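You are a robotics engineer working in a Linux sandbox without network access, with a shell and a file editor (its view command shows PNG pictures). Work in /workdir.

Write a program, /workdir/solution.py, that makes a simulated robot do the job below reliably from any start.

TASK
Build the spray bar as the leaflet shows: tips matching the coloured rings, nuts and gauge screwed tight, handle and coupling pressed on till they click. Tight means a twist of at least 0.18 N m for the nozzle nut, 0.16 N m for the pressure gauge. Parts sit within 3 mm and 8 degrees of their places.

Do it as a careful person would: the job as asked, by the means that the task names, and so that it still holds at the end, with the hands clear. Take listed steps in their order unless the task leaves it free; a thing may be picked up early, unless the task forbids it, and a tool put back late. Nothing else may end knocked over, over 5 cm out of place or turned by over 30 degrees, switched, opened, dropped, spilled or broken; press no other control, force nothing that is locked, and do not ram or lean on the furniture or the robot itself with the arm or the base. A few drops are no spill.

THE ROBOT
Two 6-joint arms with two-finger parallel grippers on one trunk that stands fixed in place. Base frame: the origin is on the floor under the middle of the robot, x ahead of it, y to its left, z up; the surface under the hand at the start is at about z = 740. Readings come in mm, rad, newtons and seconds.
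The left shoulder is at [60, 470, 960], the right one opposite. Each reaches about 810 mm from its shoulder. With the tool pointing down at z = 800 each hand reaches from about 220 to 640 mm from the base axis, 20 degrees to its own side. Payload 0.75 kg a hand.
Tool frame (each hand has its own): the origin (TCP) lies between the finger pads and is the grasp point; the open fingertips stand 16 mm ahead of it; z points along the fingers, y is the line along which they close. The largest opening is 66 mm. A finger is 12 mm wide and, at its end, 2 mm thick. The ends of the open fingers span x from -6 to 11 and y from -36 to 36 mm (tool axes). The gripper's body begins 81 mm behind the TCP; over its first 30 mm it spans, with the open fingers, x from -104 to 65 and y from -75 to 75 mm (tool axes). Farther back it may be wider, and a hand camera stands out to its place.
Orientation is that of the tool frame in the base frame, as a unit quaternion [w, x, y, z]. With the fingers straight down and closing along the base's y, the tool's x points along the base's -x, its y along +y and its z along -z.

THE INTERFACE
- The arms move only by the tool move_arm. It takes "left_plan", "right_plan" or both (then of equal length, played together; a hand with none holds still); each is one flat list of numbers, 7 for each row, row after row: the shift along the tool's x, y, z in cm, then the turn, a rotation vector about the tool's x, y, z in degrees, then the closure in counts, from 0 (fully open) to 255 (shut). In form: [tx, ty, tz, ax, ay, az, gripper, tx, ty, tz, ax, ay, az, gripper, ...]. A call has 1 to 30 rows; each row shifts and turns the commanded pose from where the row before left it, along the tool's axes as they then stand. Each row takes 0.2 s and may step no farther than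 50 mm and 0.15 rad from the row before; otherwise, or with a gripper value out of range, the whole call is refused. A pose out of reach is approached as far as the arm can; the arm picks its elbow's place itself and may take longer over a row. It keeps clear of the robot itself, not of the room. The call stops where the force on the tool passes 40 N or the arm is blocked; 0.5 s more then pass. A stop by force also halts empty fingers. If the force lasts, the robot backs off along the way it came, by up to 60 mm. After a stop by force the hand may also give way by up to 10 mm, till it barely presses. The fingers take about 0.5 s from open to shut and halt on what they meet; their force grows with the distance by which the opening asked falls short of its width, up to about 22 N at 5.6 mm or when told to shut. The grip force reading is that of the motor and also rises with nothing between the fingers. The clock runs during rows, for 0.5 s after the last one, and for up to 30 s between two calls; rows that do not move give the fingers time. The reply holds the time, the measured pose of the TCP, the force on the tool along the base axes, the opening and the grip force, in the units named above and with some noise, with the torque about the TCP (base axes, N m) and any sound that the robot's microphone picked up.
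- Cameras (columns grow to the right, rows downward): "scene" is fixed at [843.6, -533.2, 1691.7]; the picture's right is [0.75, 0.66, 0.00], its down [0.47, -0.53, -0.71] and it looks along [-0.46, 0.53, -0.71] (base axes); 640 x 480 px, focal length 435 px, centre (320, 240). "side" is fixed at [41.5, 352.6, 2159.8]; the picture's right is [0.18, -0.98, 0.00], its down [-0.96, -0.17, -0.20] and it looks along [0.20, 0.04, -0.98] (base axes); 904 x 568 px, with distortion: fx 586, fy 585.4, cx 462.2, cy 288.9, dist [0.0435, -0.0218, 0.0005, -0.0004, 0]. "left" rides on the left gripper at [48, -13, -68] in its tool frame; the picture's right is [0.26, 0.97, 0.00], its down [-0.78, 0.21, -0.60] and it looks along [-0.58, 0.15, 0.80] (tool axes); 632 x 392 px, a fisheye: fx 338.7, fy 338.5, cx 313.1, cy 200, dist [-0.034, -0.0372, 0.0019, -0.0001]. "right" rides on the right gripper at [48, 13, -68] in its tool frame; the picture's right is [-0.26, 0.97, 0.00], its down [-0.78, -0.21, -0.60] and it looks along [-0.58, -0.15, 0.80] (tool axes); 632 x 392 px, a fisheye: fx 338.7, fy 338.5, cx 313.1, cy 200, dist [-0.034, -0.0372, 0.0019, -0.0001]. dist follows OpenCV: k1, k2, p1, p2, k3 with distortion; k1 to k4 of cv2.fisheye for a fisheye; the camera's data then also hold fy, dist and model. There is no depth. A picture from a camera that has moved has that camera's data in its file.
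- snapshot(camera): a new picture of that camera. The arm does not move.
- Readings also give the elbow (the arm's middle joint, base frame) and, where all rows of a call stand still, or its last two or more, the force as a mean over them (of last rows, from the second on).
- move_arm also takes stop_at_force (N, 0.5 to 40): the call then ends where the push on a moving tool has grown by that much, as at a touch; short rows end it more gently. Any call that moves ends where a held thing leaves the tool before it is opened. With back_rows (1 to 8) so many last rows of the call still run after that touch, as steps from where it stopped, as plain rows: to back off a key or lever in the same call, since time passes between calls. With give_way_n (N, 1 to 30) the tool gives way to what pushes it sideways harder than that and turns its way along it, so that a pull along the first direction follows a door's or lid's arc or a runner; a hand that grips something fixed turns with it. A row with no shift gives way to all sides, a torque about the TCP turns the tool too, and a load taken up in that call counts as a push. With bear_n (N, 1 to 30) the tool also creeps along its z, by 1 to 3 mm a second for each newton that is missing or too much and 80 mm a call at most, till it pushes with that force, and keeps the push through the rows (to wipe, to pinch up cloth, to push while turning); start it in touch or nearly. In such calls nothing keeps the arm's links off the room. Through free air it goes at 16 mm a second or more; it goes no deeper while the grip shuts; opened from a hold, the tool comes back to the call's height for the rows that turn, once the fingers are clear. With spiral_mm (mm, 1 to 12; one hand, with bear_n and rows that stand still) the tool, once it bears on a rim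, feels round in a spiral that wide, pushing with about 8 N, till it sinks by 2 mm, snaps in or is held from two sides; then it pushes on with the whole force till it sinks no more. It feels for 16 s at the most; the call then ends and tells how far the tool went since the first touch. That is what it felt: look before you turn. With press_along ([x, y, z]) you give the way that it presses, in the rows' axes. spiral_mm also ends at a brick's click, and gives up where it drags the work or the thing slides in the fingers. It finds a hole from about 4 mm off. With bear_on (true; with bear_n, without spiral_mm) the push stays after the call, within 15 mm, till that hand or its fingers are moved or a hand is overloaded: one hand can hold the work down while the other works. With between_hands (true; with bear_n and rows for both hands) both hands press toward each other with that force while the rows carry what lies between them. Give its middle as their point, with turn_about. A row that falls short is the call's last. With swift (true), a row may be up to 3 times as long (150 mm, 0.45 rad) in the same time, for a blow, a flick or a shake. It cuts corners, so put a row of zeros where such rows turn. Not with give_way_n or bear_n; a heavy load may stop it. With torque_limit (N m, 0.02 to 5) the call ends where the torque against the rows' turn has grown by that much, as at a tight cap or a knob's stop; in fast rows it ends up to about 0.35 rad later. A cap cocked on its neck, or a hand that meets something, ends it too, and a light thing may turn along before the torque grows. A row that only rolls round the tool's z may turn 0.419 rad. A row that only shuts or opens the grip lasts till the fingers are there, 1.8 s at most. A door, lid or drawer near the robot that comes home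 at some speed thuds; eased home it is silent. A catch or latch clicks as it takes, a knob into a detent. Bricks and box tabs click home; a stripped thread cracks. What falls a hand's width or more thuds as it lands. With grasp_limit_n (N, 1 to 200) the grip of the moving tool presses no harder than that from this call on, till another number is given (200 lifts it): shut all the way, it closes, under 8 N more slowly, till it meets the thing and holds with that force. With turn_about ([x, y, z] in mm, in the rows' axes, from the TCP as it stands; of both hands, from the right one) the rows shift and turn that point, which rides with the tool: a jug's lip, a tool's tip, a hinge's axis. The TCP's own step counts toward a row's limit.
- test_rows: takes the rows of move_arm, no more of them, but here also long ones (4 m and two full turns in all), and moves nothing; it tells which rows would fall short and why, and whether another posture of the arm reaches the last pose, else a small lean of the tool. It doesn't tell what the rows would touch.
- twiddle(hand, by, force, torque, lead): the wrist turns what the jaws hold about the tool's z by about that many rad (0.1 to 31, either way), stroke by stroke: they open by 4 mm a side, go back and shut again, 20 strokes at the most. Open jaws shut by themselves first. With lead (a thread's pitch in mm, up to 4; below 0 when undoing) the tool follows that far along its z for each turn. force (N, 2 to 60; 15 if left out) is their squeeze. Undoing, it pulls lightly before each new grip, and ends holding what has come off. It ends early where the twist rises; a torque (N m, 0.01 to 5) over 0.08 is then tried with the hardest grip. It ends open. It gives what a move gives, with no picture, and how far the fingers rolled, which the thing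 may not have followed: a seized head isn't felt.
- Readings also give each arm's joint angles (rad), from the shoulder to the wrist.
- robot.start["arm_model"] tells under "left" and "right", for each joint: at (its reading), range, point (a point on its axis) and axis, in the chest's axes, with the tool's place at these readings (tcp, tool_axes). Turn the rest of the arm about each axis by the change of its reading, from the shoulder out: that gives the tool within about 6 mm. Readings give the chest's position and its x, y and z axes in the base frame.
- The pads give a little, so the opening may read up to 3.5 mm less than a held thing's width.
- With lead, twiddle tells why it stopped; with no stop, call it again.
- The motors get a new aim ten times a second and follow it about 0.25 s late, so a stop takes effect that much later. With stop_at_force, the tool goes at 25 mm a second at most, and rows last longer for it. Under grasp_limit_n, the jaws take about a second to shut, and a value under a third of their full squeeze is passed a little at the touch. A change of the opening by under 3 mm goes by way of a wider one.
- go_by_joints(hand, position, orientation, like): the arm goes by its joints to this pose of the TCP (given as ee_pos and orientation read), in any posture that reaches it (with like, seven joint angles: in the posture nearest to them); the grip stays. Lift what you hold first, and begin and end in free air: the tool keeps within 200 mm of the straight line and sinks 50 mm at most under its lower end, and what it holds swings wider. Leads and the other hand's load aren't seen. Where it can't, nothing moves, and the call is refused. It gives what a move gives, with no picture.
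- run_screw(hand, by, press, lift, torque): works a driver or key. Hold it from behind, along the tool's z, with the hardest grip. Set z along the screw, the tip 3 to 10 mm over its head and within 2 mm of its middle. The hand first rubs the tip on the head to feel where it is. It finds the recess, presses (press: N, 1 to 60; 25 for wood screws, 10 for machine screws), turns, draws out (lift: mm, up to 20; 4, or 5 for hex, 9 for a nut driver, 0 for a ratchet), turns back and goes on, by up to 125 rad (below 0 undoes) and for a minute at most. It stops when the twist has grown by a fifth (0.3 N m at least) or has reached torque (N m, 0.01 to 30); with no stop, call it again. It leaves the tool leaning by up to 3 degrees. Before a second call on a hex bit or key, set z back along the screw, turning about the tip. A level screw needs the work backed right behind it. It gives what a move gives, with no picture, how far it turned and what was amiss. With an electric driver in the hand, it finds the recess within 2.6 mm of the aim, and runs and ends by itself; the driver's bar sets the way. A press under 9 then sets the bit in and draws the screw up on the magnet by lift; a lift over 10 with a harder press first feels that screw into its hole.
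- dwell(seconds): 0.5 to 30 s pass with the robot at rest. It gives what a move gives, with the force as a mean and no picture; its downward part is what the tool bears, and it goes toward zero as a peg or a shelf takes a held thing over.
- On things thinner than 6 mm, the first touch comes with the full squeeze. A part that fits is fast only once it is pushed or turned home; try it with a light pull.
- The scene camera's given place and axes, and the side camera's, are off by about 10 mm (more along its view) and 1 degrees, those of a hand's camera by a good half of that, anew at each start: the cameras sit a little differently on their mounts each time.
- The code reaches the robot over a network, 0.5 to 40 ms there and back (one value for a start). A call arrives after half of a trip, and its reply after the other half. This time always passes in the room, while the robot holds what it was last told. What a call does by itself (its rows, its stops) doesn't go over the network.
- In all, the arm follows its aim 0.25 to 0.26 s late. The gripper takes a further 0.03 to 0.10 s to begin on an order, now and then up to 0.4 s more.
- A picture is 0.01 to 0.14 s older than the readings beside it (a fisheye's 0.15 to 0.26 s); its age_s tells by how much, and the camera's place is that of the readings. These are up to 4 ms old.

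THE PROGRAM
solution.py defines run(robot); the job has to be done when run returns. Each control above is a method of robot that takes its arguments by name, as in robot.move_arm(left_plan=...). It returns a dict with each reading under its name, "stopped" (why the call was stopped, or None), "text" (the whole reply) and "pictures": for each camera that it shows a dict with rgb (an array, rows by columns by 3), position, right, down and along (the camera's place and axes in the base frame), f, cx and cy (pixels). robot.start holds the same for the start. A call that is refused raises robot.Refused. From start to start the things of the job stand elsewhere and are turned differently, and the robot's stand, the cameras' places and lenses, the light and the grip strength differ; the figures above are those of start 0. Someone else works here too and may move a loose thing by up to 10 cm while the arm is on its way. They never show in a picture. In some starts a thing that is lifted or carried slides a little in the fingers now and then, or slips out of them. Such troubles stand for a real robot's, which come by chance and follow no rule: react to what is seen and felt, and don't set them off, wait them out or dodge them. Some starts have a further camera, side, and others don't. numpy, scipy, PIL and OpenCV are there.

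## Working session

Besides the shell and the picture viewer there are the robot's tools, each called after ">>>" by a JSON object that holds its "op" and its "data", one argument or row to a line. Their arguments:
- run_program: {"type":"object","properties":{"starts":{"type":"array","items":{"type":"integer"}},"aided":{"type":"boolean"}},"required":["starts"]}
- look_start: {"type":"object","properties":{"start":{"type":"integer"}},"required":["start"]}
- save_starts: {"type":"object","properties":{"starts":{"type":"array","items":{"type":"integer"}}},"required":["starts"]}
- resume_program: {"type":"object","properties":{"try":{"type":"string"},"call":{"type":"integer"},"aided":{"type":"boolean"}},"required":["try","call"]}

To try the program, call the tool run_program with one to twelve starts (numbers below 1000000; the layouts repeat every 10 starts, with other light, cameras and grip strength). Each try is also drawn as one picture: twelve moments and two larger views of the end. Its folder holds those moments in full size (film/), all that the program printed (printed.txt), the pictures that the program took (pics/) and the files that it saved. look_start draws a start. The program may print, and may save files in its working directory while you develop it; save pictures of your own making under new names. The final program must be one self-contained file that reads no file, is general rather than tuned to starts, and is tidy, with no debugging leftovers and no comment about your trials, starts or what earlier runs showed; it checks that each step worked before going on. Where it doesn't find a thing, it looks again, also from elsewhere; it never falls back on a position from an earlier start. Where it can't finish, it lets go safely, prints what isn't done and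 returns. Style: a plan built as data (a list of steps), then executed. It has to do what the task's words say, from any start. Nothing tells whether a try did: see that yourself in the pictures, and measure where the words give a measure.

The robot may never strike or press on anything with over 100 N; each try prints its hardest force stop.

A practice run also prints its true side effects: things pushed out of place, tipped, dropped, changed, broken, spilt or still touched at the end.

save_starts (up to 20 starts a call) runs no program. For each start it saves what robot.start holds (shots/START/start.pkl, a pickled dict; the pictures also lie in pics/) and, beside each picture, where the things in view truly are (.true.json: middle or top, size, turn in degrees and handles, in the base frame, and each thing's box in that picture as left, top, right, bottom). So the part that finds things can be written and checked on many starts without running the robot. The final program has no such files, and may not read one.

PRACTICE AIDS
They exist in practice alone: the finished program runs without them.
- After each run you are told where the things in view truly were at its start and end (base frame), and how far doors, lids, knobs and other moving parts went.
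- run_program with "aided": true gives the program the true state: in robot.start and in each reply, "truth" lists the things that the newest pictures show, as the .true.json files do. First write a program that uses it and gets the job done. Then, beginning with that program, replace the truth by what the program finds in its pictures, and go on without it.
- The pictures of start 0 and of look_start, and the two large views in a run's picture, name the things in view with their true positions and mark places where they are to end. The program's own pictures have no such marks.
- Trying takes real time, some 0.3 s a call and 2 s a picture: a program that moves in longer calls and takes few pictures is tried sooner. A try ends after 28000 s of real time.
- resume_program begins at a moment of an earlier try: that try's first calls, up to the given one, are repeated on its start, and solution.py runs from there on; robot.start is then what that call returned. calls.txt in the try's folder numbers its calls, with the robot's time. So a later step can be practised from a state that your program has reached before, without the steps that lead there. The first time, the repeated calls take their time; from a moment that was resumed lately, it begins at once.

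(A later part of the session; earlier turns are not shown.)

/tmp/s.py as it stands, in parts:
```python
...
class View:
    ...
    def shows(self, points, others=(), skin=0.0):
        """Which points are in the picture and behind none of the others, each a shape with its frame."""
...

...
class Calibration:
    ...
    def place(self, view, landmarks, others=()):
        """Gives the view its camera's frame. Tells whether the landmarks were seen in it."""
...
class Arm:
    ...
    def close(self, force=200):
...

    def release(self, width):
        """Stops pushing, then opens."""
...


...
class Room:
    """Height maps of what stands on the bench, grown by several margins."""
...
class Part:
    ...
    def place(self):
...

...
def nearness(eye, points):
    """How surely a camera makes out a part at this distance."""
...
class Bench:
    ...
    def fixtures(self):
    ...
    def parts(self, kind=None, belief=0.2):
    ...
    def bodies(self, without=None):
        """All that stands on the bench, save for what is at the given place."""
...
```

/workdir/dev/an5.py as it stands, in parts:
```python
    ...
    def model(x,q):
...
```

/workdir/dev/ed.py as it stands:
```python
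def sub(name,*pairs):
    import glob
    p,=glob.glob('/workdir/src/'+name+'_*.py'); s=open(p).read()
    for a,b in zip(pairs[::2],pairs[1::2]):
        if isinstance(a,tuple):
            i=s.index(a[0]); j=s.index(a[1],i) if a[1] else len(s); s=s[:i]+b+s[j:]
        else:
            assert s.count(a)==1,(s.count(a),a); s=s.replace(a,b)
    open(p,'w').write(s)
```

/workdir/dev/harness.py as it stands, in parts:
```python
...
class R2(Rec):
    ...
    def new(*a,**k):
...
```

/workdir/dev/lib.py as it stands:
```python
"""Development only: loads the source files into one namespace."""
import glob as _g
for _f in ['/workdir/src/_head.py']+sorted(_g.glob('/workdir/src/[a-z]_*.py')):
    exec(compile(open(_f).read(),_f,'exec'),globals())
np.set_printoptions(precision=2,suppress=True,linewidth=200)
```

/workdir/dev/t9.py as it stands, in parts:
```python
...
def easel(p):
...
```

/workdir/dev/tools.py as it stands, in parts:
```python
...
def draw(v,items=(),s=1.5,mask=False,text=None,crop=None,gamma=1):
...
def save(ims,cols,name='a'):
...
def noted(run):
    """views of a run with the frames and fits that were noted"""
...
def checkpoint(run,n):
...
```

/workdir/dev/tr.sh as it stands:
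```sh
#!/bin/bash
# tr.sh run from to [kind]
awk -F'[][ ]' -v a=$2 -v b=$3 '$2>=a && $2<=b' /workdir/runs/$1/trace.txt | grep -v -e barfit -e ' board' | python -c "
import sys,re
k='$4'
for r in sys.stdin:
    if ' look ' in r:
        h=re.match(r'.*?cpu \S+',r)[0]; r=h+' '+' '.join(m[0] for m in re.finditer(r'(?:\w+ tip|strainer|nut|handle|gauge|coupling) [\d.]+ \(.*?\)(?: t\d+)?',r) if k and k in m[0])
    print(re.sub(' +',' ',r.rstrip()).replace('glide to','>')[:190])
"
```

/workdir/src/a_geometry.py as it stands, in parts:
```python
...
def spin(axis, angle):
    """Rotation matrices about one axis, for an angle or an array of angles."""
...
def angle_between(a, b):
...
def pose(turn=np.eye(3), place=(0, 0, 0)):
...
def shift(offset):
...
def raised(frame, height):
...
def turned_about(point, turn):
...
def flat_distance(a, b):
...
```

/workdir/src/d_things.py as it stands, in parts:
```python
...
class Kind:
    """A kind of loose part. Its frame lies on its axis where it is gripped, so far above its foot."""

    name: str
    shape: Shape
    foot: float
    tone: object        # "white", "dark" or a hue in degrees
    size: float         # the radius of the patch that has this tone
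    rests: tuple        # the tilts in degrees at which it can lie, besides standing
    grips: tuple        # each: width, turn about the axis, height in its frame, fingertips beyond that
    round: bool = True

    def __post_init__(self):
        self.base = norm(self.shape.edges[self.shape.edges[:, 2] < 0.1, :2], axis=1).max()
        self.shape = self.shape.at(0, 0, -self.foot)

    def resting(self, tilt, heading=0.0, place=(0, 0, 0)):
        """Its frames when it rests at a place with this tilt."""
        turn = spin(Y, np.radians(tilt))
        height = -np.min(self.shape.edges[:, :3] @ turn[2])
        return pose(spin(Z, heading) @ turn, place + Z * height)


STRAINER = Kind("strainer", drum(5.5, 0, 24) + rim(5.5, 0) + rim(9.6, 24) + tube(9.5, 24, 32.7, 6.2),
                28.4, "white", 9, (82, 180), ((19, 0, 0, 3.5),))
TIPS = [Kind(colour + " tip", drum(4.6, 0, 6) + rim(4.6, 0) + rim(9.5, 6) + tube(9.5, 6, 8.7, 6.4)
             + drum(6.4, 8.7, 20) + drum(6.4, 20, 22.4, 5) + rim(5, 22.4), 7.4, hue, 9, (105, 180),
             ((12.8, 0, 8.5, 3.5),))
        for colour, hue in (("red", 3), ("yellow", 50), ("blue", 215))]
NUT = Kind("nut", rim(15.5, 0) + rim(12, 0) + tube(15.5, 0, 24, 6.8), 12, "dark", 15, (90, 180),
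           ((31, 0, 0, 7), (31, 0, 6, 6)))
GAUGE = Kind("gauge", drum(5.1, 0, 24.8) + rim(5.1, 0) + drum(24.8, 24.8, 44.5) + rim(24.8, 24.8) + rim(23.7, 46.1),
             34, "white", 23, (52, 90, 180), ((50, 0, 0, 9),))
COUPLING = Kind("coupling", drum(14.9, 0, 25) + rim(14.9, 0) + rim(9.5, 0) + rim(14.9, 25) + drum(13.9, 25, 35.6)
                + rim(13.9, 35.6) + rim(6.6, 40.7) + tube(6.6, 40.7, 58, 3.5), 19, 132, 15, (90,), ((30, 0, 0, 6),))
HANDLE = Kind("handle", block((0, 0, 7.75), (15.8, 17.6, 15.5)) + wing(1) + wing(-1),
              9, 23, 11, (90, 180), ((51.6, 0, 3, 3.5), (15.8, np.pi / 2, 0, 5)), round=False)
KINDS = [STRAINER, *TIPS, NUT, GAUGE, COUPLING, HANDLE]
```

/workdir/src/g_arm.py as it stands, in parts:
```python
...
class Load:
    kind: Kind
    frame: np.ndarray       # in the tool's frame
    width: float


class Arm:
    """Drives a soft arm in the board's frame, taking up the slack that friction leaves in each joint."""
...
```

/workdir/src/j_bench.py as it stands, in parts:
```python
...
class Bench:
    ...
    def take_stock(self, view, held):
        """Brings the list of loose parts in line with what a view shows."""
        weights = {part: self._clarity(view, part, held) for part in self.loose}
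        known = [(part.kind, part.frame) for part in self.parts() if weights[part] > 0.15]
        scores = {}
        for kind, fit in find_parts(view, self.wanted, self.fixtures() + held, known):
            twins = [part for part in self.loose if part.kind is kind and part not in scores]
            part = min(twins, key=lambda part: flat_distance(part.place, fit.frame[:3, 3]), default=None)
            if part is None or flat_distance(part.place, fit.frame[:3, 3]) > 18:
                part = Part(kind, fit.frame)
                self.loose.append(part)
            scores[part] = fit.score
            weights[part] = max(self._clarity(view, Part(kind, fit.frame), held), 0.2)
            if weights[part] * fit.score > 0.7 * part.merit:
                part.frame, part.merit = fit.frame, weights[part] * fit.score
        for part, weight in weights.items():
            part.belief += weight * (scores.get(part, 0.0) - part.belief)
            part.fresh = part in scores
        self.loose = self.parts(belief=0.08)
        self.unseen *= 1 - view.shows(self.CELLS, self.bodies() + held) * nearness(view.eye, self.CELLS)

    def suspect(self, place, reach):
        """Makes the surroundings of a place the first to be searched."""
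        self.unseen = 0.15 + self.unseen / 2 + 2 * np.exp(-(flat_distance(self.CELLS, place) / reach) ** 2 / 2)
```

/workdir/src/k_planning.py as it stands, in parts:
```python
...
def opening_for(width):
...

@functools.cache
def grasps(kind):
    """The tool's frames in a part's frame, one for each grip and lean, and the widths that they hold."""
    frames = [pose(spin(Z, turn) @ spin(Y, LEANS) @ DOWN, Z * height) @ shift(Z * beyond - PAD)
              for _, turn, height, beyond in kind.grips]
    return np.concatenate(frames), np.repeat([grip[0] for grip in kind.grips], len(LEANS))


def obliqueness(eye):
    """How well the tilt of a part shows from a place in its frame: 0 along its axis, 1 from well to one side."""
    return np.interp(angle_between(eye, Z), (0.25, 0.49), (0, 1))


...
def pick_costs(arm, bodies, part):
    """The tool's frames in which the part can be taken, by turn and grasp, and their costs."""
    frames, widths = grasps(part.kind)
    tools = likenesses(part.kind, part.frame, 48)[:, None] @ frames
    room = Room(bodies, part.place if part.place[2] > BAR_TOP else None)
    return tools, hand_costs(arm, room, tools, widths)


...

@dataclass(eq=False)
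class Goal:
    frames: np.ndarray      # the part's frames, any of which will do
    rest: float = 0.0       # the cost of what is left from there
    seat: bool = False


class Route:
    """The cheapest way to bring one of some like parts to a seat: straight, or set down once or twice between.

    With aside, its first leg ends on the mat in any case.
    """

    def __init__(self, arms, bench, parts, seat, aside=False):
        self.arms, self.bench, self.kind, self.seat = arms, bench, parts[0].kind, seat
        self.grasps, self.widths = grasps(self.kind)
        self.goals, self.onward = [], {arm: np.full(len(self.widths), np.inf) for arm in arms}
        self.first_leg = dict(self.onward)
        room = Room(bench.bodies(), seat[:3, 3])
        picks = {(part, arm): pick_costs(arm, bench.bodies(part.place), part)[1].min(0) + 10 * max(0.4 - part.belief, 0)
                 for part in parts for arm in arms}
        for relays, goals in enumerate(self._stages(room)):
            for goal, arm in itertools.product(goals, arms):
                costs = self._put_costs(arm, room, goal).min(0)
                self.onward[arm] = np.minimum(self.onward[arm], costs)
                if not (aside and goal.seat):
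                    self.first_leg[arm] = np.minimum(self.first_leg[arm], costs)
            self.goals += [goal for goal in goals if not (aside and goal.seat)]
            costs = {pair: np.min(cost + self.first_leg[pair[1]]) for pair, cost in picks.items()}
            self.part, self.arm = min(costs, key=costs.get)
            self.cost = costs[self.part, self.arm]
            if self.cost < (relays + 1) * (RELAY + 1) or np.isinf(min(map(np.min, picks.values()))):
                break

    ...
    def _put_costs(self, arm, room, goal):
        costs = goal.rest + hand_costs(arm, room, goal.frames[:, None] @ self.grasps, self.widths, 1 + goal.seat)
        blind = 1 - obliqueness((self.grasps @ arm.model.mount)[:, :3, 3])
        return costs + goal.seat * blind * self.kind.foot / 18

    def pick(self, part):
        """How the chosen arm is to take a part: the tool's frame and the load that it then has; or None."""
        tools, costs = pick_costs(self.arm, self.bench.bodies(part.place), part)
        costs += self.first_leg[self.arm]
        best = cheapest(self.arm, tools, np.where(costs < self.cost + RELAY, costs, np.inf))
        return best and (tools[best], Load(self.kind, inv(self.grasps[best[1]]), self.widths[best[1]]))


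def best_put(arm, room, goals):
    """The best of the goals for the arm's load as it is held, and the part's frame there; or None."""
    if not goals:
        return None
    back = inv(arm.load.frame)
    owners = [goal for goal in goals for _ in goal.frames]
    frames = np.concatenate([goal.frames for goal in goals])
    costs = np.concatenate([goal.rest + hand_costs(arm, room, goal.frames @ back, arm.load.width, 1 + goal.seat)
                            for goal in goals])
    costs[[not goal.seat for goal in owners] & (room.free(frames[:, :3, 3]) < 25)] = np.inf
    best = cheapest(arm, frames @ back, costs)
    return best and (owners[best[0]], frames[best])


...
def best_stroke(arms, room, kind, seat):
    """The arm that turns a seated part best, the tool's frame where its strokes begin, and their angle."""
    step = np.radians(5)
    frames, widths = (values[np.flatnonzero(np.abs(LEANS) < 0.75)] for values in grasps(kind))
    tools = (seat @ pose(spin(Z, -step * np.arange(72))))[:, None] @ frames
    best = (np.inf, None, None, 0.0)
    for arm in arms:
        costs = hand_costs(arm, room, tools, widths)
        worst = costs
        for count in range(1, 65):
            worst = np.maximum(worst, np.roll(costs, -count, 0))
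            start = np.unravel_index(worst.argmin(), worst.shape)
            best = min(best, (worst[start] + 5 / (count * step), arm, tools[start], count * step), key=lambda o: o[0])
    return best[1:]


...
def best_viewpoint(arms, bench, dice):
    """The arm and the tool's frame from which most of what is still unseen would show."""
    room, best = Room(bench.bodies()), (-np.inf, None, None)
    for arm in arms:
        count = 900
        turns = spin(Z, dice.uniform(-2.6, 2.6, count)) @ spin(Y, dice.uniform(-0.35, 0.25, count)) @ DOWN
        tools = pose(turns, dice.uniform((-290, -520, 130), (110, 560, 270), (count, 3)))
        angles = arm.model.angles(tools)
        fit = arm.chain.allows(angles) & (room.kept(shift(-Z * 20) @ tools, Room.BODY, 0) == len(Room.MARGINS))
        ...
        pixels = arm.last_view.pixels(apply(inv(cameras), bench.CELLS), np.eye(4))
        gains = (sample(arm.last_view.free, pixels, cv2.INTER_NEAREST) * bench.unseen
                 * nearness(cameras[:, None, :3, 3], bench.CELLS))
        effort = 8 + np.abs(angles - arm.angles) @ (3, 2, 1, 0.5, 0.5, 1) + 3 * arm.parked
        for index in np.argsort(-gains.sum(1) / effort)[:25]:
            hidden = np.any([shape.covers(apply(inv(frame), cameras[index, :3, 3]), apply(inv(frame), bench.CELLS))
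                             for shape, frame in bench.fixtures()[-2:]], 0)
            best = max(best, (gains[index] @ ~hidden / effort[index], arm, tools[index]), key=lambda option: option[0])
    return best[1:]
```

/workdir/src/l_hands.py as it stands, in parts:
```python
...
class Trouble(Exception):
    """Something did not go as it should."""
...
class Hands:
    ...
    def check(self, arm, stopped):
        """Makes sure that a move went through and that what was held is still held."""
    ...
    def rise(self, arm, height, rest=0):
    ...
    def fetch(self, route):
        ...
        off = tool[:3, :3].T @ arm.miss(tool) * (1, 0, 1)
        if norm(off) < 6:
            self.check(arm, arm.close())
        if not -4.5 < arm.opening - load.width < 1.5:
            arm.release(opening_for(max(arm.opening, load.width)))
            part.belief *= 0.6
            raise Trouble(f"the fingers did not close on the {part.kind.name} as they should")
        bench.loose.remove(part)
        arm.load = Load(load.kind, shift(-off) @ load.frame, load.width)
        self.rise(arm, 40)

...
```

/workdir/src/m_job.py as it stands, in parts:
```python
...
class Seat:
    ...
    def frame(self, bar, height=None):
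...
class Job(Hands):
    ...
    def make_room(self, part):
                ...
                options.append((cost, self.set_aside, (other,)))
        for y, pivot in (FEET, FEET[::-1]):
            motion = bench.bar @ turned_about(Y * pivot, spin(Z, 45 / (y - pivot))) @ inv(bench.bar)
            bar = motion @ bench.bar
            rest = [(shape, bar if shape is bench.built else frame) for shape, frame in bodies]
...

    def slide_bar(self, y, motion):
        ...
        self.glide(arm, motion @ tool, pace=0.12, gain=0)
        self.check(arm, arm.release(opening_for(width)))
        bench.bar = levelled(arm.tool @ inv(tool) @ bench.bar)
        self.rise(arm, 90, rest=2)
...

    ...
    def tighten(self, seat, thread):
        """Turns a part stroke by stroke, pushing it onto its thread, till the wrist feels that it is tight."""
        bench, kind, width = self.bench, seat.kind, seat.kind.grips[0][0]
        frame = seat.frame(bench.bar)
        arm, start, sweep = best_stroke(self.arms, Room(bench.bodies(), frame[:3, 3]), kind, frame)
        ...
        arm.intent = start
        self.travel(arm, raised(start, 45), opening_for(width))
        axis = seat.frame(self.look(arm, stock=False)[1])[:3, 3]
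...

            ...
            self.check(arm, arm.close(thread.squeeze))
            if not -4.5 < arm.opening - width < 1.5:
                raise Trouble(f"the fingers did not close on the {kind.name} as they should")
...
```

View /workdir/v/a.png

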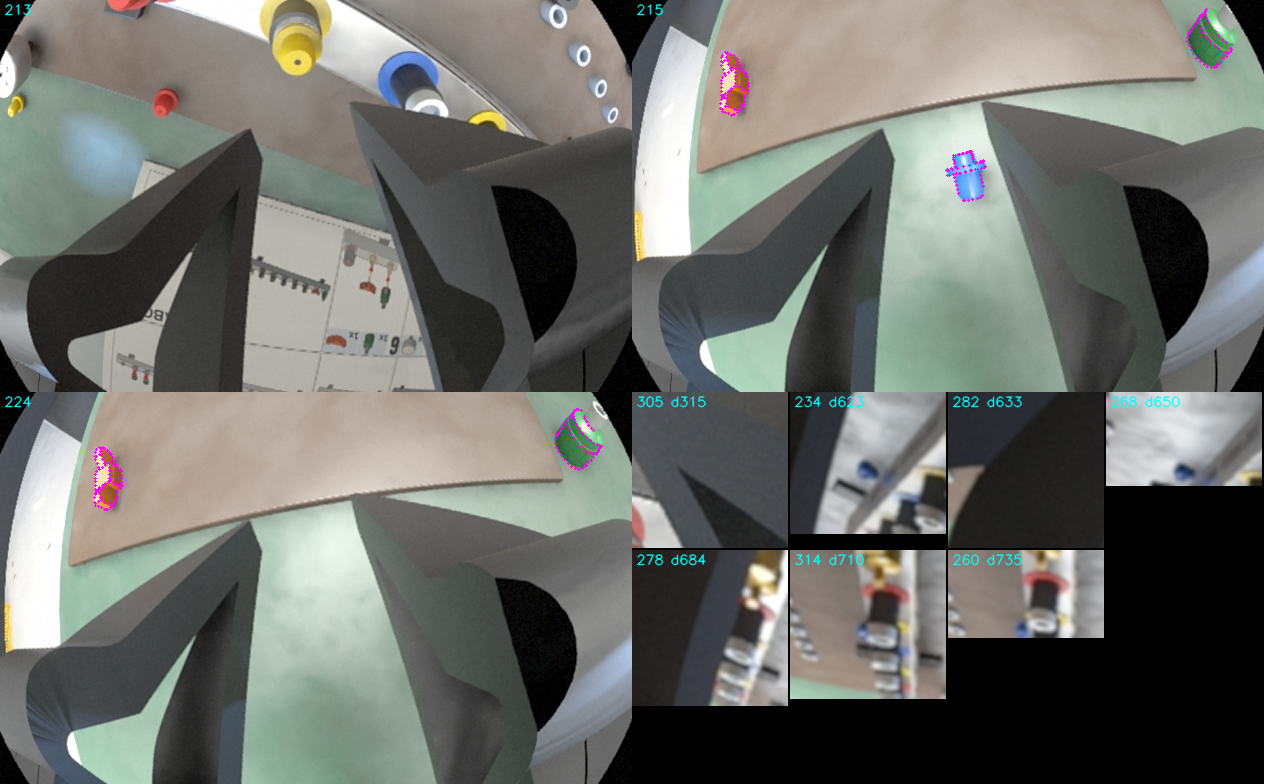

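```bash
cd /workdir/dev; cat > u12.py <<'EOF'
from tools import *
import harness; harness.log=lambda *a:None
job,plan=checkpoint('025_start44',433); b=job.bench
U=b.unseen.reshape(19,-1)
for row in U[::-1]: print(''.join(' .:-=+*#%@'[int(np.clip((np.log10(u+1e-9)+3)*3,0,9))] for u in row[::-1]))
V=noted('025_start44')
print([(v.h[0],int(v.eye[0]),int(v.eye[1]),int(v.eye[2])) for v in V if v.n>224][::2])
print([(p.kind.name,p.place.round().tolist(),round(p.belief,2)) for p in b.loose])
print(b.easel[:3,3])
EOF
python u12.py
```

```text
%%%%         -#%%%%%%%%##*******####*
%%%          -#%%%%%%%%#*++=+++**#***
%%%          #%%%%%%%%%%*++==++****+*
%%%         %%%%%%%%%%%%+====++**++++
%%%     %  %%%%%%%%*****+=-===+***+++
%%%              ==++**+=---===*+#==+
%%%              :+=++*+=---*#=*====+
%%%              .=+++=+=---##===+=++
%%%              .=++=====::-+%=+=+++
%%%         #    :****=++%==-===+++++
%%%       %%%%%%%%%%%%%%%%%%-===+++**
            *    -=+++*+=%--=-=+-=+*#
     %           :=+++++++----=+-=+++
                 -+++++====--=-+-==**
           % % %.==+=========+=++++**
                -#+++=+==++++++=+=+++
               :==++++=+++++**+====**
          #+%:--+**++##**+++*+++=-+++
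           -.:++***####*++**+*+++*++*
[('r', 29, -349, 249), ('r', -50, -143, 281), ('l', -24, 577, 246), ('l', 31, 579, 251), ('l', 23, 565, 198), ('l', 43, 570, 293), ('l', 2, 524, 191), ('l', -6, 516, 203), ('l', 34, 599, 269), ('l', -62, 556, 254), ('l', -135, 523, 215), ('l', 7, 502, 268), ('l', -56, 469, 223), ('l', -46, 536, 241), ('l', 14, 497, 210), ('l', -46, 546, 229), ('l', -12, 553, 210), ('l', -16, 528, 216), ('l', 44, 574, 263), ('r', -68, -218, 289), ('l', 22, 513, 227), ('l', 35, 587, 228), ('l', -29, 606, 252), ('l', 10, 535, 206), ('l', -44, 488, 198), ('l', 12, 453, 210), ('l', -13, 534, 185), ('l', 65, 576, 258), ('l', 57, 613, 206), ('l', 12, 571, 207), ('l', -24, 586, 218), ('l', 80, 565, 209), ('l', 33, 590, 271), ('l', 10, 588, 210), ('l', 3, 535, 230), ('l', -81, 531, 211), ('l', 48, 592, 193), ('l', 27, 520, 194), ('l', 7, 580, 224), ('l', 75, 604, 226), ('l', -9, 539, 216), ('l', 78, 420, 197), ('l', 102, 449, 198), ('l', 7, 529, 213), ('l', -106, 506, 195), ('l', -39, 576, 202), ('l', 77, 585, 255), ('l', 56, 576, 245), ('l', -50, 545, 228), ('l', -85, 573, 215), ('l', 12, 523, 215)]
[('red tip', [105.0, -121.0, 7.0], np.float64(0.75)), ('nut', [-193.0, 225.0, 9.0], np.float64(0.59)), ('gauge', [104.0, -273.0, 26.0], np.float64(0.45)), ('yellow tip', [167.0, -288.0, -1.0], np.float64(0.7)), ('coupling', [146.0, -398.0, 11.0], np.float64(0.64)), ('nut', [-39.0, 421.0, 12.0], np.float64(0.5)), ('nut', [180.0, 347.0, 4.0], np.float64(0.55)), ('handle', [-186.0, -370.0, 9.0], np.float64(0.7)), ('nut', [-191.0, 283.0, 11.0], np.float64(0.55)), ('nut', [-135.0, 69.0, 13.0], np.float64(0.64)), ('blue tip', [-31.0, -82.0, 10.0], np.float64(0.17))]
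[177.22  82.19   1.64]
```

```bash
cd /workdir/dev; cat > e37.py <<'EOF'
from ed import sub
sub('d',
'''@dataclass(eq=False)
class Kind:''','''@dataclass(eq=False)
class Grip:
    width: float
    beyond: float           # how far the fingertips reach past the point that is gripped
    height: float = 0.0     # of that point in the part's frame
    rise: float = 0.0       # how much higher it lies for fingers at right angles to the axis
    turn: float = 0.0       # about the axis
    leans: tuple = (0, 180)     # the angles in degrees that the fingers may have to the axis
    seats: bool = True      # whether the part can be put in its seat when held so

    def holds(self, opening):
        return -4.5 < opening - self.width < 1.5


@dataclass(eq=False)
class Kind:''',
'''    grips: tuple        # each: width, turn about the axis, height in its frame, fingertips beyond that
''','''    grips: tuple
''',
'((19, 0, 0, 3.5),))','(Grip(19, 3.5),))',
'((12.8, 0, 8.5, 3.5),))','(Grip(12.8, 3.5, 9.5, 2, leans=(0, 60)), Grip(19, 4.5, leans=(45, 180), seats=False)))',
'((31, 0, 0, 7), (31, 0, 6, 6)))','(Grip(31, 7), Grip(31, 6, 6)))',
'((50, 0, 0, 9),))','(Grip(50, 9),))',
'((30, 0, 0, 6),))','(Grip(30, 6),))',
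'((51.6, 0, 3, 3.5), (15.8, np.pi / 2, 0, 5))','(Grip(51.6, 3.5, 3), Grip(15.8, 5, turn=np.pi / 2))')
sub('g','''    width: float


class Arm''','''    grip: Grip

    @property
    def width(self):
        return self.grip.width


class Arm''')
sub('k',
('@functools.cache\ndef grasps','def obliqueness'),'''@functools.cache
def grasps(kind):
    """The tool's frames in a part's frame, one for each grip and lean, with their grips and widths."""
    pairs = [(grip, lean) for grip in kind.grips for lean in LEANS
             if grip.leans[0] - 1 < abs(np.degrees(lean)) < grip.leans[1] + 1]
    frames = [pose(spin(Z, grip.turn) @ spin(Y, lean) @ DOWN, Z * (grip.height + grip.rise * abs(np.sin(lean))))
              @ shift(Z * grip.beyond - PAD) for grip, lean in pairs]
    return np.array(frames), [grip for grip, _ in pairs], np.array([grip.width for grip, _ in pairs])


''',
'    frames, widths = grasps(part.kind)','    frames, _, widths = grasps(part.kind)',
'self.grasps, self.widths = grasps(self.kind)','self.grasps, self.grips, self.widths = grasps(self.kind)',
'''        blind = 1 - obliqueness((self.grasps @ arm.model.mount)[:, :3, 3])
        return costs + goal.seat * blind * self.kind.foot / 18
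''','''        if goal.seat:
            blind = 1 - obliqueness((self.grasps @ arm.model.mount)[:, :3, 3])
            costs += np.where([grip.seats for grip in self.grips], blind * self.kind.foot / 18, np.inf)
        return costs
''',
'self.widths[best[1]]))','self.grips[best[1]]))',
'''    if not goals:
        return None
''','''    goals = [goal for goal in goals if arm.load.grip.seats or not goal.seat]
    if not goals:
        return None
''',
'''    frames, widths = (values[np.flatnonzero(np.abs(LEANS) < 0.75)] for values in grasps(kind))
''','''    frames, widths = (values[np.flatnonzero(np.abs(LEANS) < 0.75)] for values in grasps(kind)[::2])
''',
'* bench.unseen\n','* bench.unseen\n',
'''        for index in np.argsort(-gains.sum(1) / effort)[:25]:''','''        for index in np.argsort(-gains.sum(1) / effort)[:60]:''',
'for shape, frame in bench.fixtures()[-2:]], 0)','for shape, frame in bench.fixtures()[2:]], 0)')
sub('j',
'''                self.loose.append(part)
''','''                self.loose.append(part)
                new.append(part)
''',
'''        scores = {}
''','''        scores, new = {}, []
''',
'''        self.unseen *= 1 - view.shows(self.CELLS, self.bodies() + held) * nearness(view.eye, self.CELLS)
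''','''        shown = 0.7 * view.shows(self.CELLS, self.bodies() + held) + 0.3 * view.shows(self.CELLS)
        self.unseen *= 1 - shown * nearness(view.eye, self.CELLS)
        for part in new:
            self.unseen += 4 * (part.belief < 0.3) * self._around(part.place, 22)

    def _around(self, place, reach):
        return np.exp(-(flat_distance(self.CELLS, place) / reach) ** 2 / 2)
''',
'''        self.unseen = 0.15 + self.unseen / 2 + 2 * np.exp(-(flat_distance(self.CELLS, place) / reach) ** 2 / 2)''',
'''        self.unseen = 0.15 + self.unseen / 2 + 2 * self._around(place, reach)''')
sub('l',
'''        if norm(off) < 6:
            self.check(arm, arm.close())
        if not -4.5 < arm.opening - load.width < 1.5:
            arm.release(opening_for(max(arm.opening, load.width)))
            part.belief *= 0.6
            raise Trouble(f"the fingers did not close on the {part.kind.name} as they should")
''','''        for force in (8, 200):      # gently at first: a part that is caught by an edge would be shot away
            if norm(off) < 6:
                self.check(arm, arm.close(force))
            if not load.grip.holds(arm.opening):
                arm.release(opening_for(max(arm.opening, load.width)))
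                part.belief *= 0.6
                raise Trouble(f"the fingers did not close on the {part.kind.name} as they should")
''',
'shift(-off) @ load.frame, load.width)','shift(-off) @ load.frame, load.grip)')
sub('m',
'''        bench, kind, width = self.bench, seat.kind, seat.kind.grips[0][0]
''','''        bench, kind, grip = self.bench, seat.kind, seat.kind.grips[0]
''',
'raised(start, 45), opening_for(width))','raised(start, 45), opening_for(grip.width))',
'if not -4.5 < arm.opening - width < 1.5:','if not grip.holds(arm.opening):',
'''            self.check(arm, arm.release(opening_for(width)))
        self.rise(arm, 45)''','''            self.check(arm, arm.release(opening_for(grip.width)))
        self.rise(arm, 45)''',
'''        for y, pivot in (FEET, FEET[::-1]):
            motion = bench.bar @ turned_about(Y * pivot, spin(Z, 45 / (y - pivot))) @ inv(bench.bar)
''','''        for (y, pivot), way in itertools.product((FEET, FEET[::-1]), (45, -45)):
            motion = bench.bar @ turned_about(Y * pivot, spin(Z, way / (y - pivot))) @ inv(bench.bar)
''')
EOF
python e37.py; cat > u13.py <<'EOF'
from tools import *
import harness; harness.log=lambda *a:None
def show(job,part,later=()):
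    b=job.bench; frames,grips,w=grasps(part.kind)
    for arm in job.arms:
        tools,c=pick_costs(arm,b.bodies(part.place)+list(later),part); o=np.argsort(c.min(0))[:5]
        print('  ',arm.side,[(int(w[i]),int(np.degrees(angle_between(tools[c[:,i].argmin(),i,:3,2],-Z))),round(float(c[:,i].min()),1)) for i in o if np.isfinite(c[:,i].min())])
def route(job,part,seat,**k):
    r=Route(job.arms,job.bench,[part],seat.frame(job.bench.bar),**k)
    if not np.isfinite(r.cost): print('  no route'); return
    tool,load=r.pick(part); arm=r.arm; arm.load=load; room=Room(job.bench.bodies(part.place),r.seat[:3,3]); g,f=best_put(arm,room,r.goals); arm.load=None
    print('  route %.1f'%r.cost,arm.side,'w',load.width,'pick lean %.0f'%np.degrees(angle_between(tool[:3,2],-Z)),'cam %s'%('up' if tool[2,0]>0 else 'down'),'-> seat' if g.seat else '-> mat',f[:3,3],'tilt %.0f'%np.degrees(angle_between(f[:3,2],Z)),'lean %.0f'%np.degrees(angle_between((f@inv(load.frame))[:3,2],-Z)))
if __name__=='__main__':
  for n in (15,36,245):
    job,plan=checkpoint('025_start41',n); b=job.bench
    for a in job.arms: a.failures=[]
    c=[p for p in b.loose if flat_distance(p.place,(96,92))<15]
    if not c: continue
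    part=c[0]; seat=[s.arguments[0] for s in plan if 'tip in nozzle 5' in s.words][0]; print(n,b.bar[:3,3]); show(job,part); route(job,part,seat)
  job,plan=checkpoint('025_start44',213); part=job.bench.parts(TIPS[2])[0]; print('L4'); show(job,part); route(job,part,plan[0].arguments[0])
  V=noted('023_start42'); v=next(v for v in V if v.n==250)
  job,plan=checkpoint('023_start42',266); b=job.bench; seat=plan[0].arguments[0]; job.arms[0].load=None; job.arms[0].failures=[]
  F=[f for s,f in v.items if abs(f[0,3]-179)<10][0]; part=Part(seat.kind,F,.7); b.loose.append(part); print('L2'); show(job,part); route(job,part,seat)
EOF
python u13.py
```

```text
15 [ 1.23 -0.27  0.  ]
   right []
   left []
  no route
36 [-16.92   1.36  -0.  ]
   right []
   left [(12, 45, 3.8), (12, 50, 4.2)]
  route 7.4 left w 12.8 pick lean 45 cam down -> seat [-30.25 140.73  88.1 ] tilt 0 lean 45
245 [-16.25   2.33  -0.  ]
   right []
   left [(12, 44, 4.0)]
  route 7.5 left w 12.8 pick lean 45 cam down -> seat [-30.12 141.64  88.1 ] tilt 0 lean 45
L4
   right [(19, 2, 0.0), (19, 2, 0.0), (19, 2, 0.0), (19, 2, 0.0), (19, 7, 0.0)]
   left []
  route 10.0 right w 19 pick lean 53 cam down -> mat [-214.  -164.8    7.4] tilt 0 lean 50
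L2
   right [(19, 25, 0.8), (19, 30, 0.8), (19, 35, 1.0), (19, 20, 1.3), (19, 35, 1.5)]
   left []
  route 13.0 right w 19 pick lean 25 cam down -> mat [-214.   -319.8     9.51] tilt 105 lean 25
```

>>> {"op": "run_program", "data": {
  "starts": [54,52]
}}

```text
start 54: the program ran to its end; ended at 771 s after 424 calls; force stops 0; side effects: none; picture: runs/026_start54/film.png
truly, at the start (base frame, mm): nozzle strainer middle [315.0, 4.0, 764.0], turned 10.0 degrees; red spray tip middle [625.0, -156.0, 759.0], turned -142.0 degrees; nozzle strainer middle [607.0, 412.0, 764.0], turned -50.0 degrees; yellow spray tip middle [396.0, -342.0, 759.0], turned -36.0 degrees; nozzle strainer middle [615.0, 286.0, 764.0], turned -35.0 degrees; blue spray tip middle [489.0, -501.0, 748.0], turned 172.0 degrees; nozzle strainer middle [369.0, -41.0, 764.0], turned -131.0 degrees; yellow spray tip middle [686.0, -323.0, 751.0], turned -90.0 degrees; nozzle strainer middle [356.0, 350.0, 764.0], turned -54.0 degrees; red spray tip middle [359.0, 81.0, 759.0], turned 48.0 degrees; nozzle nut middle [329.0, 195.0, 760.0], turned -136.0 degrees; nozzle nut middle [481.0, 387.0, 760.0], turned -165.0 degrees; nozzle nut middle [385.0, 34.0, 760.0], turned 8.0 degrees; nozzle nut middle [698.0, 313.0, 752.0], turned -115.0 degrees; nozzle nut middle [329.0, 249.0, 760.0], turned 80.0 degrees; pressure gauge middle [618.0, -307.0, 771.0], turned 101.0 degrees
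truly, at the end (base frame, mm): nozzle strainer middle [521.0, -105.0, 818.0], turned -62.0 degrees; red spray tip middle [625.0, -156.0, 759.0], turned -142.0 degrees; nozzle strainer middle [521.0, 104.0, 818.0], turned -87.0 degrees; yellow spray tip middle [521.0, -105.0, 840.0], turned -12.0 degrees; nozzle strainer middle [520.0, 34.0, 818.0], turned -76.0 degrees; blue spray tip middle [519.0, -36.0, 840.0], turned -72.0 degrees; nozzle strainer middle [521.0, -175.0, 818.0], turned -155.0 degrees; yellow spray tip middle [517.0, 31.0, 842.0], turned -47.0 degrees; nozzle strainer middle [519.0, -35.0, 818.0], turned 141.0 degrees; red spray tip middle [521.0, -175.0, 840.0], turned 23.0 degrees; nozzle nut middle [329.0, 195.0, 760.0], turned -136.0 degrees; nozzle nut middle [481.0, 387.0, 760.0], turned -165.0 degrees; nozzle nut middle [385.0, 34.0, 760.0], turned 8.0 degrees; nozzle nut middle [698.0, 313.0, 752.0], turned -115.0 degrees; nozzle nut middle [329.0, 249.0, 760.0], turned 80.0 degrees; pressure gauge middle [618.0, -307.0, 771.0], turned 102.0 degrees
put the matching tip in nozzle 3: the blue tip is not as it was seen before
put the matching tip in nozzle 4: the fingers did not close on the yellow tip as they should
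put the matching tip in nozzle 4: the yellow tip is not as it was seen before
put the matching tip in nozzle 4: the yellow tip does not sit in its place
put the matching tip in nozzle 4: no yellow tip is to be seen
put the matching tip in nozzle 4: no yellow tip is to be seen
put the matching tip in nozzle 4: no yellow tip is to be seen
put the matching tip in nozzle 4: no yellow tip is to be seen
put the matching tip in nozzle 4: no yellow tip is to be seen
left: 16 real 1303 s

start 52: the program ran to its end; ended at 1524 s after 889 calls; force stops 0; side effects: none; picture: runs/026_start52/film.png
truly, at the start (base frame, mm): nozzle strainer middle [434.0, 313.0, 764.0], turned 171.0 degrees; red spray tip middle [599.0, -400.0, 759.0], turned 124.0 degrees; nozzle strainer middle [445.0, -44.0, 764.0], turned 175.0 degrees; yellow spray tip middle [363.0, -239.0, 759.0], turned 125.0 degrees; nozzle strainer middle [438.0, 88.0, 764.0], turned 6.0 degrees; blue spray tip middle [696.0, -431.0, 748.0], turned 93.0 degrees; nozzle strainer middle [612.0, 107.0, 764.0], turned 123.0 degrees; yellow spray tip middle [383.0, -476.0, 759.0], turned -96.0 degrees; nozzle strainer middle [619.0, 149.0, 764.0], turned 26.0 degrees; red spray tip middle [324.0, -102.0, 759.0], turned 113.0 degrees; nozzle nut middle [384.0, 296.0, 760.0], turned -127.0 degrees; nozzle nut middle [622.0, 292.0, 760.0], turned 19.0 degrees; nozzle nut middle [338.0, 128.0, 760.0], turned -92.0 degrees; nozzle nut middle [361.0, 205.0, 760.0], turned -134.0 degrees; nozzle nut middle [486.0, 301.0, 760.0], turned 35.0 degrees; pressure gauge middle [628.0, -483.0, 771.0], turned 95.0 degrees
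truly, at the end (base frame, mm): nozzle strainer middle [521.0, -135.0, 818.0], turned 108.0 degrees; red spray tip middle [520.0, 6.0, 840.0], turned 91.0 degrees; nozzle strainer middle [521.0, -275.0, 818.0], turned 145.0 degrees; yellow spray tip middle [521.0, -204.0, 840.0], turned 112.0 degrees; blue spray tip middle [520.0, -135.0, 840.0], turned -102.0 degrees; nozzle strainer middle [520.0, 6.0, 818.0], turned 144.0 degrees; yellow spray tip middle [521.0, -65.0, 840.0], turned -33.0 degrees; nozzle strainer middle [521.0, -65.0, 818.0], turned 44.0 degrees; red spray tip middle [520.0, -275.0, 840.0], turned 80.0 degrees; nozzle nut middle [521.0, -135.0, 829.0], turned -171.0 degrees; nozzle nut middle [521.0, 5.0, 829.0], turned -35.0 degrees; nozzle nut middle [521.0, -275.0, 829.0], turned -150.0 degrees; nozzle nut middle [521.0, -205.0, 829.0], turned 174.0 degrees; nozzle nut middle [521.0, -65.0, 829.0], turned -121.0 degrees; pressure gauge middle [521.0, -350.0, 825.0], turned 78.0 degrees; hose coupling middle [521.0, 140.0, 835.0], turned -108.0 degrees
put the matching tip in nozzle 3: the fingers did not close on the blue tip as they should
put the matching tip in nozzle 3: the blue tip is not as it was seen before
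put a nut on nozzle 2: the fingers did not close on the nut as they should
put a nut on nozzle 2: the nut is not as it was seen before
left: 0 real 3197 s
```

```bash
cd /workdir; python dev/sum.py 026_start54 026_start52 | cut -c1-520 | grep -v "^[0-9]* [0-9]*s T "
```

```text
== 026_start54

0 0s find the bar and read its rings:
13 22s lay out the parts: g g g g g g g14 g g g g g g g g19
40 95s strainer 1: R(-151,-6)0.0 g c18.4 c17.8 g ok 0.68 t1.6
58 126s strainer 2: R(-205,39)0.5 g c18.4 c17.8 g ok 0.76 t0.9
77 155s strainer 3: L(-164,385)3.0 g g30 c18.1 c17.3 g30 ok 0.71 t0.9
99 191s strainer 4: L(98,320)1.1 g20 c18.6 c18.1 g20 ok 0.73 t1.5
117 218s strainer 5: L(86,445)0.3 g c18.4 c17.8 g ok 0.62 t2.0
136 245s tip 1: R(-161,116)1.4 g g20 c12.4 c11.6 g20 ok 0.69 t0.1
157 279s tip 2: R(-124,-307)0.3 g c12.2 c11.6 g ok 0.77 t0.6
175 306s tip 3: R(-31,-462)10.0 g53 !!the blue tip is not as it was seen before[177] R(-31,-459)11.7 g g44 c12.4 c11.9 g60 ok 0.79 t1.0
203 356s tip 4: R(167,-286)5.1 g30 c16.5 !!the fingers did not close on the yellow tip as they should[212] R(166,-288)6.3 g30 !!the yellow tip is not as it was seen before[215] g13 R(173,-295)5.1 g35 c12.2 c11.6 g35 !!the yellow tip does not sit in its place[239] g g g g19 g14 g g g g g g g g g18 g g g g g g g !!no yellow tip is to be seen[277] g g g g g14 g g g g g g g g g g g g g g !!no yellow tip is to be seen[313] g16 g g g13 g15 g g g g g g g g g g18 g g g g18 g19 g !!no yellow tip is to be seen[351] g g13 g g
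== 026_start52

0 0s find the bar and read its rings:
15 26s lay out the parts: g g g g15 g g g g g g
33 75s strainer 1: R(-75,90)0.7 g g c18.9 c18.3 g ok 0.67 t1.2
58 118s strainer 2: R(-82,223)2.9 g30 c18.6 c18.3 g30 ok 0.76 t0.8
76 146s strainer 3: L(-86,448)4.2 g g c18.3 c18.0 g g R(-212,113)0.2 g g c18.6 c18.0 g ok 0.78 t1.3
117 211s strainer 4: L(100,284)4.8 g g36 c18.9 c18.3 g35 ok 0.71 t1.8
139 246s strainer 5: L(93,242)2.4 g25 c18.3 c18.0 g25 g26 ok 0.74 t1.1
172 291s tip 1: R(-196,33)0.0 g g c12.3 c11.7 g ok 0.70 t0.2
193 322s tip 2: R(-157,-104)0.0 g c12.3 c11.7 g ok 0.81 t0.6
210 346s tip 3: R(179,-296)13.8 make_room ('blue tip', '(178.9 -296.3 1.4)') g20 g19 c18.3 c17.7 g20 R(-34,-354)9.3 g60 c18.3 c17.7 g50 R(-179,94)0.2 g c19.8 !!the fingers did not close on the blue tip as they should[250] R(-195,91)1.3 g !!the blue tip is not as it was seen before[253] R(-191,107)10.7 g47 c18.0 c17.7 g45 g50 R(-36,-353)0.2 g c12.3 c11.7 g ok 0.77 t0.1
289 490s tip 4: R(-136,-341)0.9 g14 c12.3 c11.7 g15 ok 0.78 t0.4
315 528s tip 5: R(79,-265)2.6 g25 c12.3 c11.7 g25 ok 0.65 t0.3
332 553s nut 1: R(-182,263)2.2 g25 c30.6 c30.3 g25 ok 0.64 t1.0
384 645s nut 2: L(-158,341)4.0 g g c30.0 c29.4 g g R(-213,115)0.0 g g c0.0 !!the fingers did not close on the nut as they should[415] R(-213,115)0.4 g !!the nut is not as it was seen before[418] g g g R(-156,60)0.5 g c30.3 c29.7 g ok 0.74 t0.9
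476 807s nut 3: L(-136,431)4.2 g g c30.0 c29.4 g g R(-181,135)0.2 g g c30.3 c30.0 g ok 0.62 t0.3
542 925s nut 4: L(-33,436)4.6 g g40 c30.3 c29.7 g40 ok 0.77 t0.3
620 1073s nut 5: L(103,428)1.8 g g26 c30.6 c30.0 g25 g25 g28 g28 g40 ok 0.72 t0.2
734 1262s put the gauge in its port: R(109,-346)0.2 g g c48.3 c47.7 g ok 0.74 t0.2
753 1292s tighten the gauge: g c48.6 c48.6 c48.6 c48.6 ok 0.60 t0.3
802 1390s press the coupling on: R(95,-418)4.1 g c29.7 c29.1 g L(-214,156)0.1 g g c29.4 c28.8 g ok 0.66 t1.7
839 1447s press the handle on: R(-135,-420)4.8 g g c15.9 c15.3 g L(-212,75)0.8 g g15 c15.6 c15.3 g15 g15 ok 0.69 t0.0 END g
```

```bash
cd /workdir; bash dev/tr.sh 026_start54 175 183 | cut -c1-170;  bash dev/tr.sh 026_start54 203 241 | cut -c1-170
```

```text
[175 306s] look right bar (0.2 0.3 -0.0) 0.08 cpu 0.1
[175 306s] mounted yellow tip (-0.1 -70.1 88.1) 0.77/59 (0.7 -69.9 88.9) tilt 0.6
[175 306s] STEP put the matching tip in nozzle 3
[175 306s] route blue tip (-30.6 -462.5 0.8) right cost 10.0 goals 11 cpu 1.8
[176 311s] go right (-22.9 -565.8 82.4) lean 53 miss (1.2 4.2 -4.3) q [-0.56 0.42 0.9 0.74 1.77 -2.34]
[177 311s] look right bar (0.5 -0.8 -1.3) 0.13 cpu 2.0
[177 311s] TROUBLE the blue tip is not as it was seen before
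[178 314s] > (-23.0 -550.0 113.0) miss (1.7 -0.0 2.0) Fz -5.1 w 32.7
[178 314s] route blue tip (-31.0 -459.0 2.0) right cost 11.7 goals 47 cpu 3.9
[179 321s] go right (-30.9 -463.2 96.7) lean 4 miss (-2.7 -1.6 1.1) q [-0.12 0.92 1.48 0.12 1.07 -1.77]
[180 321s] look right bar (-0.3 1.4 0.0) 0.11 cpu 0.7
[181 326s] go right (-31.1 -483.5 89.1) lean 44 miss (2.1 0.9 1.6) q [-0.41 0.69 1.31 0.74 1.43 0.85]
[182 326s] look right bar (-0.3 1.4 0.0) 0.11 cpu 0.4
[183 328s] > (-31.0 -470.3 41.2) miss (0.4 -0.8 0.1) Fz 3.8 w 26.7
[203 356s] look right bar (0.4 0.1 0.5) 0.01 cpu 0.1
[203 356s] mounted blue tip (-0.8 -0.6 88.1) 0.79/29 (-0.0 -0.9 87.9) tilt 1.0
[203 356s] STEP put the matching tip in nozzle 4
[203 356s] route yellow tip (167.3 -286.4 -0.4) right cost 5.1 goals 7 cpu 1.2
[204 360s] go right (114.3 -277.3 107.8) lean 30 miss (-1.6 -1.9 -3.4) q [ 0.33 0.67 1.09 -0.36 0.77 0.74]
[205 360s] look right bar (0.4 0.1 0.0) 0.01 cpu 0.3
[206 362s] > (167.8 -288.7 52.4) miss (2.5 2.0 5.8) Fz 2.0 w 26.7
[207 364s] > (167.8 -288.7 15.4) miss (-0.1 0.5 -0.3) Fz 3.6 w 26.7
[208 365s] > (167.8 -288.7 7.4) miss (1.9 0.3 2.3) Fz 4.3 w 26.7
[209 366s] > (167.8 -288.7 7.4) miss (-2.4 -0.7 -3.9) Fz 1.7 w 26.7
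[210 368s] closed 16.5 5.2 (165.7 -292.1 3.5)
[212 370s] TROUBLE the fingers did not close on the yellow tip as they should
[213 372s] > (165.7 -293.0 49.3) miss (-2.0 0.3 -4.1) Fz -6.1 w 30.5
[213 372s] route yellow tip (166.2 -288.2 -0.1) right cost 6.3 goals 7 cpu 1.2
[214 377s] go right (161.5 -295.7 104.8) lean 30 miss (-0.7 -0.9 0.2) q [0.08 0.38 0.53 0.49 1.17 2.05]
[215 377s] look right bar (-0.0 0.4 -0.1) -0.15 cpu 0.4
[215 377s] TROUBLE the yellow tip is not as it was seen before
[216 379s] > (165.3 -287.7 137.7) miss (0.2 0.6 -0.3) Fz -5.8 w 27.3
[217 382s] go right (97.1 -263.7 170.3) lean 13 miss (0.7 1.1 2.7) q [ 0.35 0.45 0.38 -0.18 1.6 1.16]
[218 382s] look right bar (-0.0 0.4 -0.0) -0.15 cpu 0.3
[218 382s] route yellow tip (172.6 -295.4 -0.5) right cost 5.1 goals 7 cpu 1.2
[219 387s] go right (130.2 -344.0 107.6) lean 35 miss (-2.6 -1.6 -3.6) q [-0.01 0.62 1.03 0.64 0.88 -1.22]
[220 387s] look right bar (0.1 -2.0 0.2) -0.06 cpu 0.5
[221 390s] > (173.0 -294.1 52.3) miss (2.4 -1.2 2.9) Fz 2.3 w 27.0
[222 391s] > (173.0 -294.1 15.3) miss (-1.6 0.3 -3.9) Fz 2.1 w 27.0
[223 392s] > (173.0 -294.1 7.3) miss (2.1 0.6 5.0) Fz 3.3 w 27.0
[224 393s] > (173.0 -294.1 22.3) miss (-1.3 0.6 -3.1) Fz -7.6 w 27.0
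[225 394s] > (173.0 -294.1 15.3) miss (1.9 0.5 1.9) Fz 3.5 w 27.0
[226 396s] > (173.0 -294.1 7.3) miss (-1.3 -0.2 -1.1) Fz 3.6 w 27.0
[227 398s] closed 12.2 7.4 (171.1 -295.2 3.5)
[228 398s] closed 11.6 26.7 (171.1 -295.3 3.5)
[229 400s] > (171.1 -295.3 43.5) miss (0.6 -0.3 0.3) Fz -5.6 w 11.6
[230 403s] go right (-2.6 65.6 133.6) lean 35 miss (1.4 -3.8 -5.5) q [ 0.76 0.43 0.59 0.23 0.9 -0.38]
[231 403s] load (7.7 0.0 20.8) change (0.0 0.0 0.0) (0.0 0.0 0.0) wide 0.25/60
[231 403s] look right bar (0.2 0.0 0.0) 0.16 cpu 0.1
[232 404s] > (1.2 71.1 112.4) miss (-0.6 2.3 1.7) Fz -2.0 w 11.6
[233 406s] > (1.2 71.1 104.4) miss (-1.2 0.7 2.3) Fz 4.4 w 11.6
[234 407s] > (1.2 71.1 95.9) miss (1.6 0.2 2.1) Fz 3.2 w 11.6
[235 409s] > (1.2 71.1 92.9) miss (2.6 0.8 4.9) Fz 7.5 w 11.6
[238 413s] > (3.6 71.3 142.8) miss (-0.7 -0.2 -0.9) Fz -6.8 w 26.7
[239 413s] look right bar (0.6 0.4 -0.1) 0.16 cpu 0.1
[239 413s] TROUBLE the yellow tip does not sit in its place
[240 416s] go right (37.4 -101.8 178.0) lean 12 miss (1.4 -2.4 -0.6) q [ 0.55 0.51 0.47 0.07 1.47 -0.25]
[241 416s] look right bar (0.2 0.2 0.1) 0.62 cpu 0.3
```

```bash
cd /workdir/dev; cat > u14.py <<'EOF'
from tools import *
V=noted(sys.argv[1]); P=np.array(eval(sys.argv[2]),float).reshape(-1,3); ims=[]
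for k,n in enumerate(map(int,sys.argv[3:])):
    v=min(V,key=lambda v:abs(v.n-n)); v.free=v.lens; p=P[min(k,len(P)-1)]
    ims+=[draw(v,[],s=2.6,crop=(p,60),gamma=.7),draw(v,v.items,s=2.6,crop=(p,60),text=str(v.n),gamma=.7)]
save(ims,4)
EOF
python u14.py 026_start54 "[(-31,-462,0),(167,-288,0),(167,-288,0),(170,-292,0),(0,70,115),(0,70,88)]" 177 205 215 220 228 239
```

```text
(no output)
```

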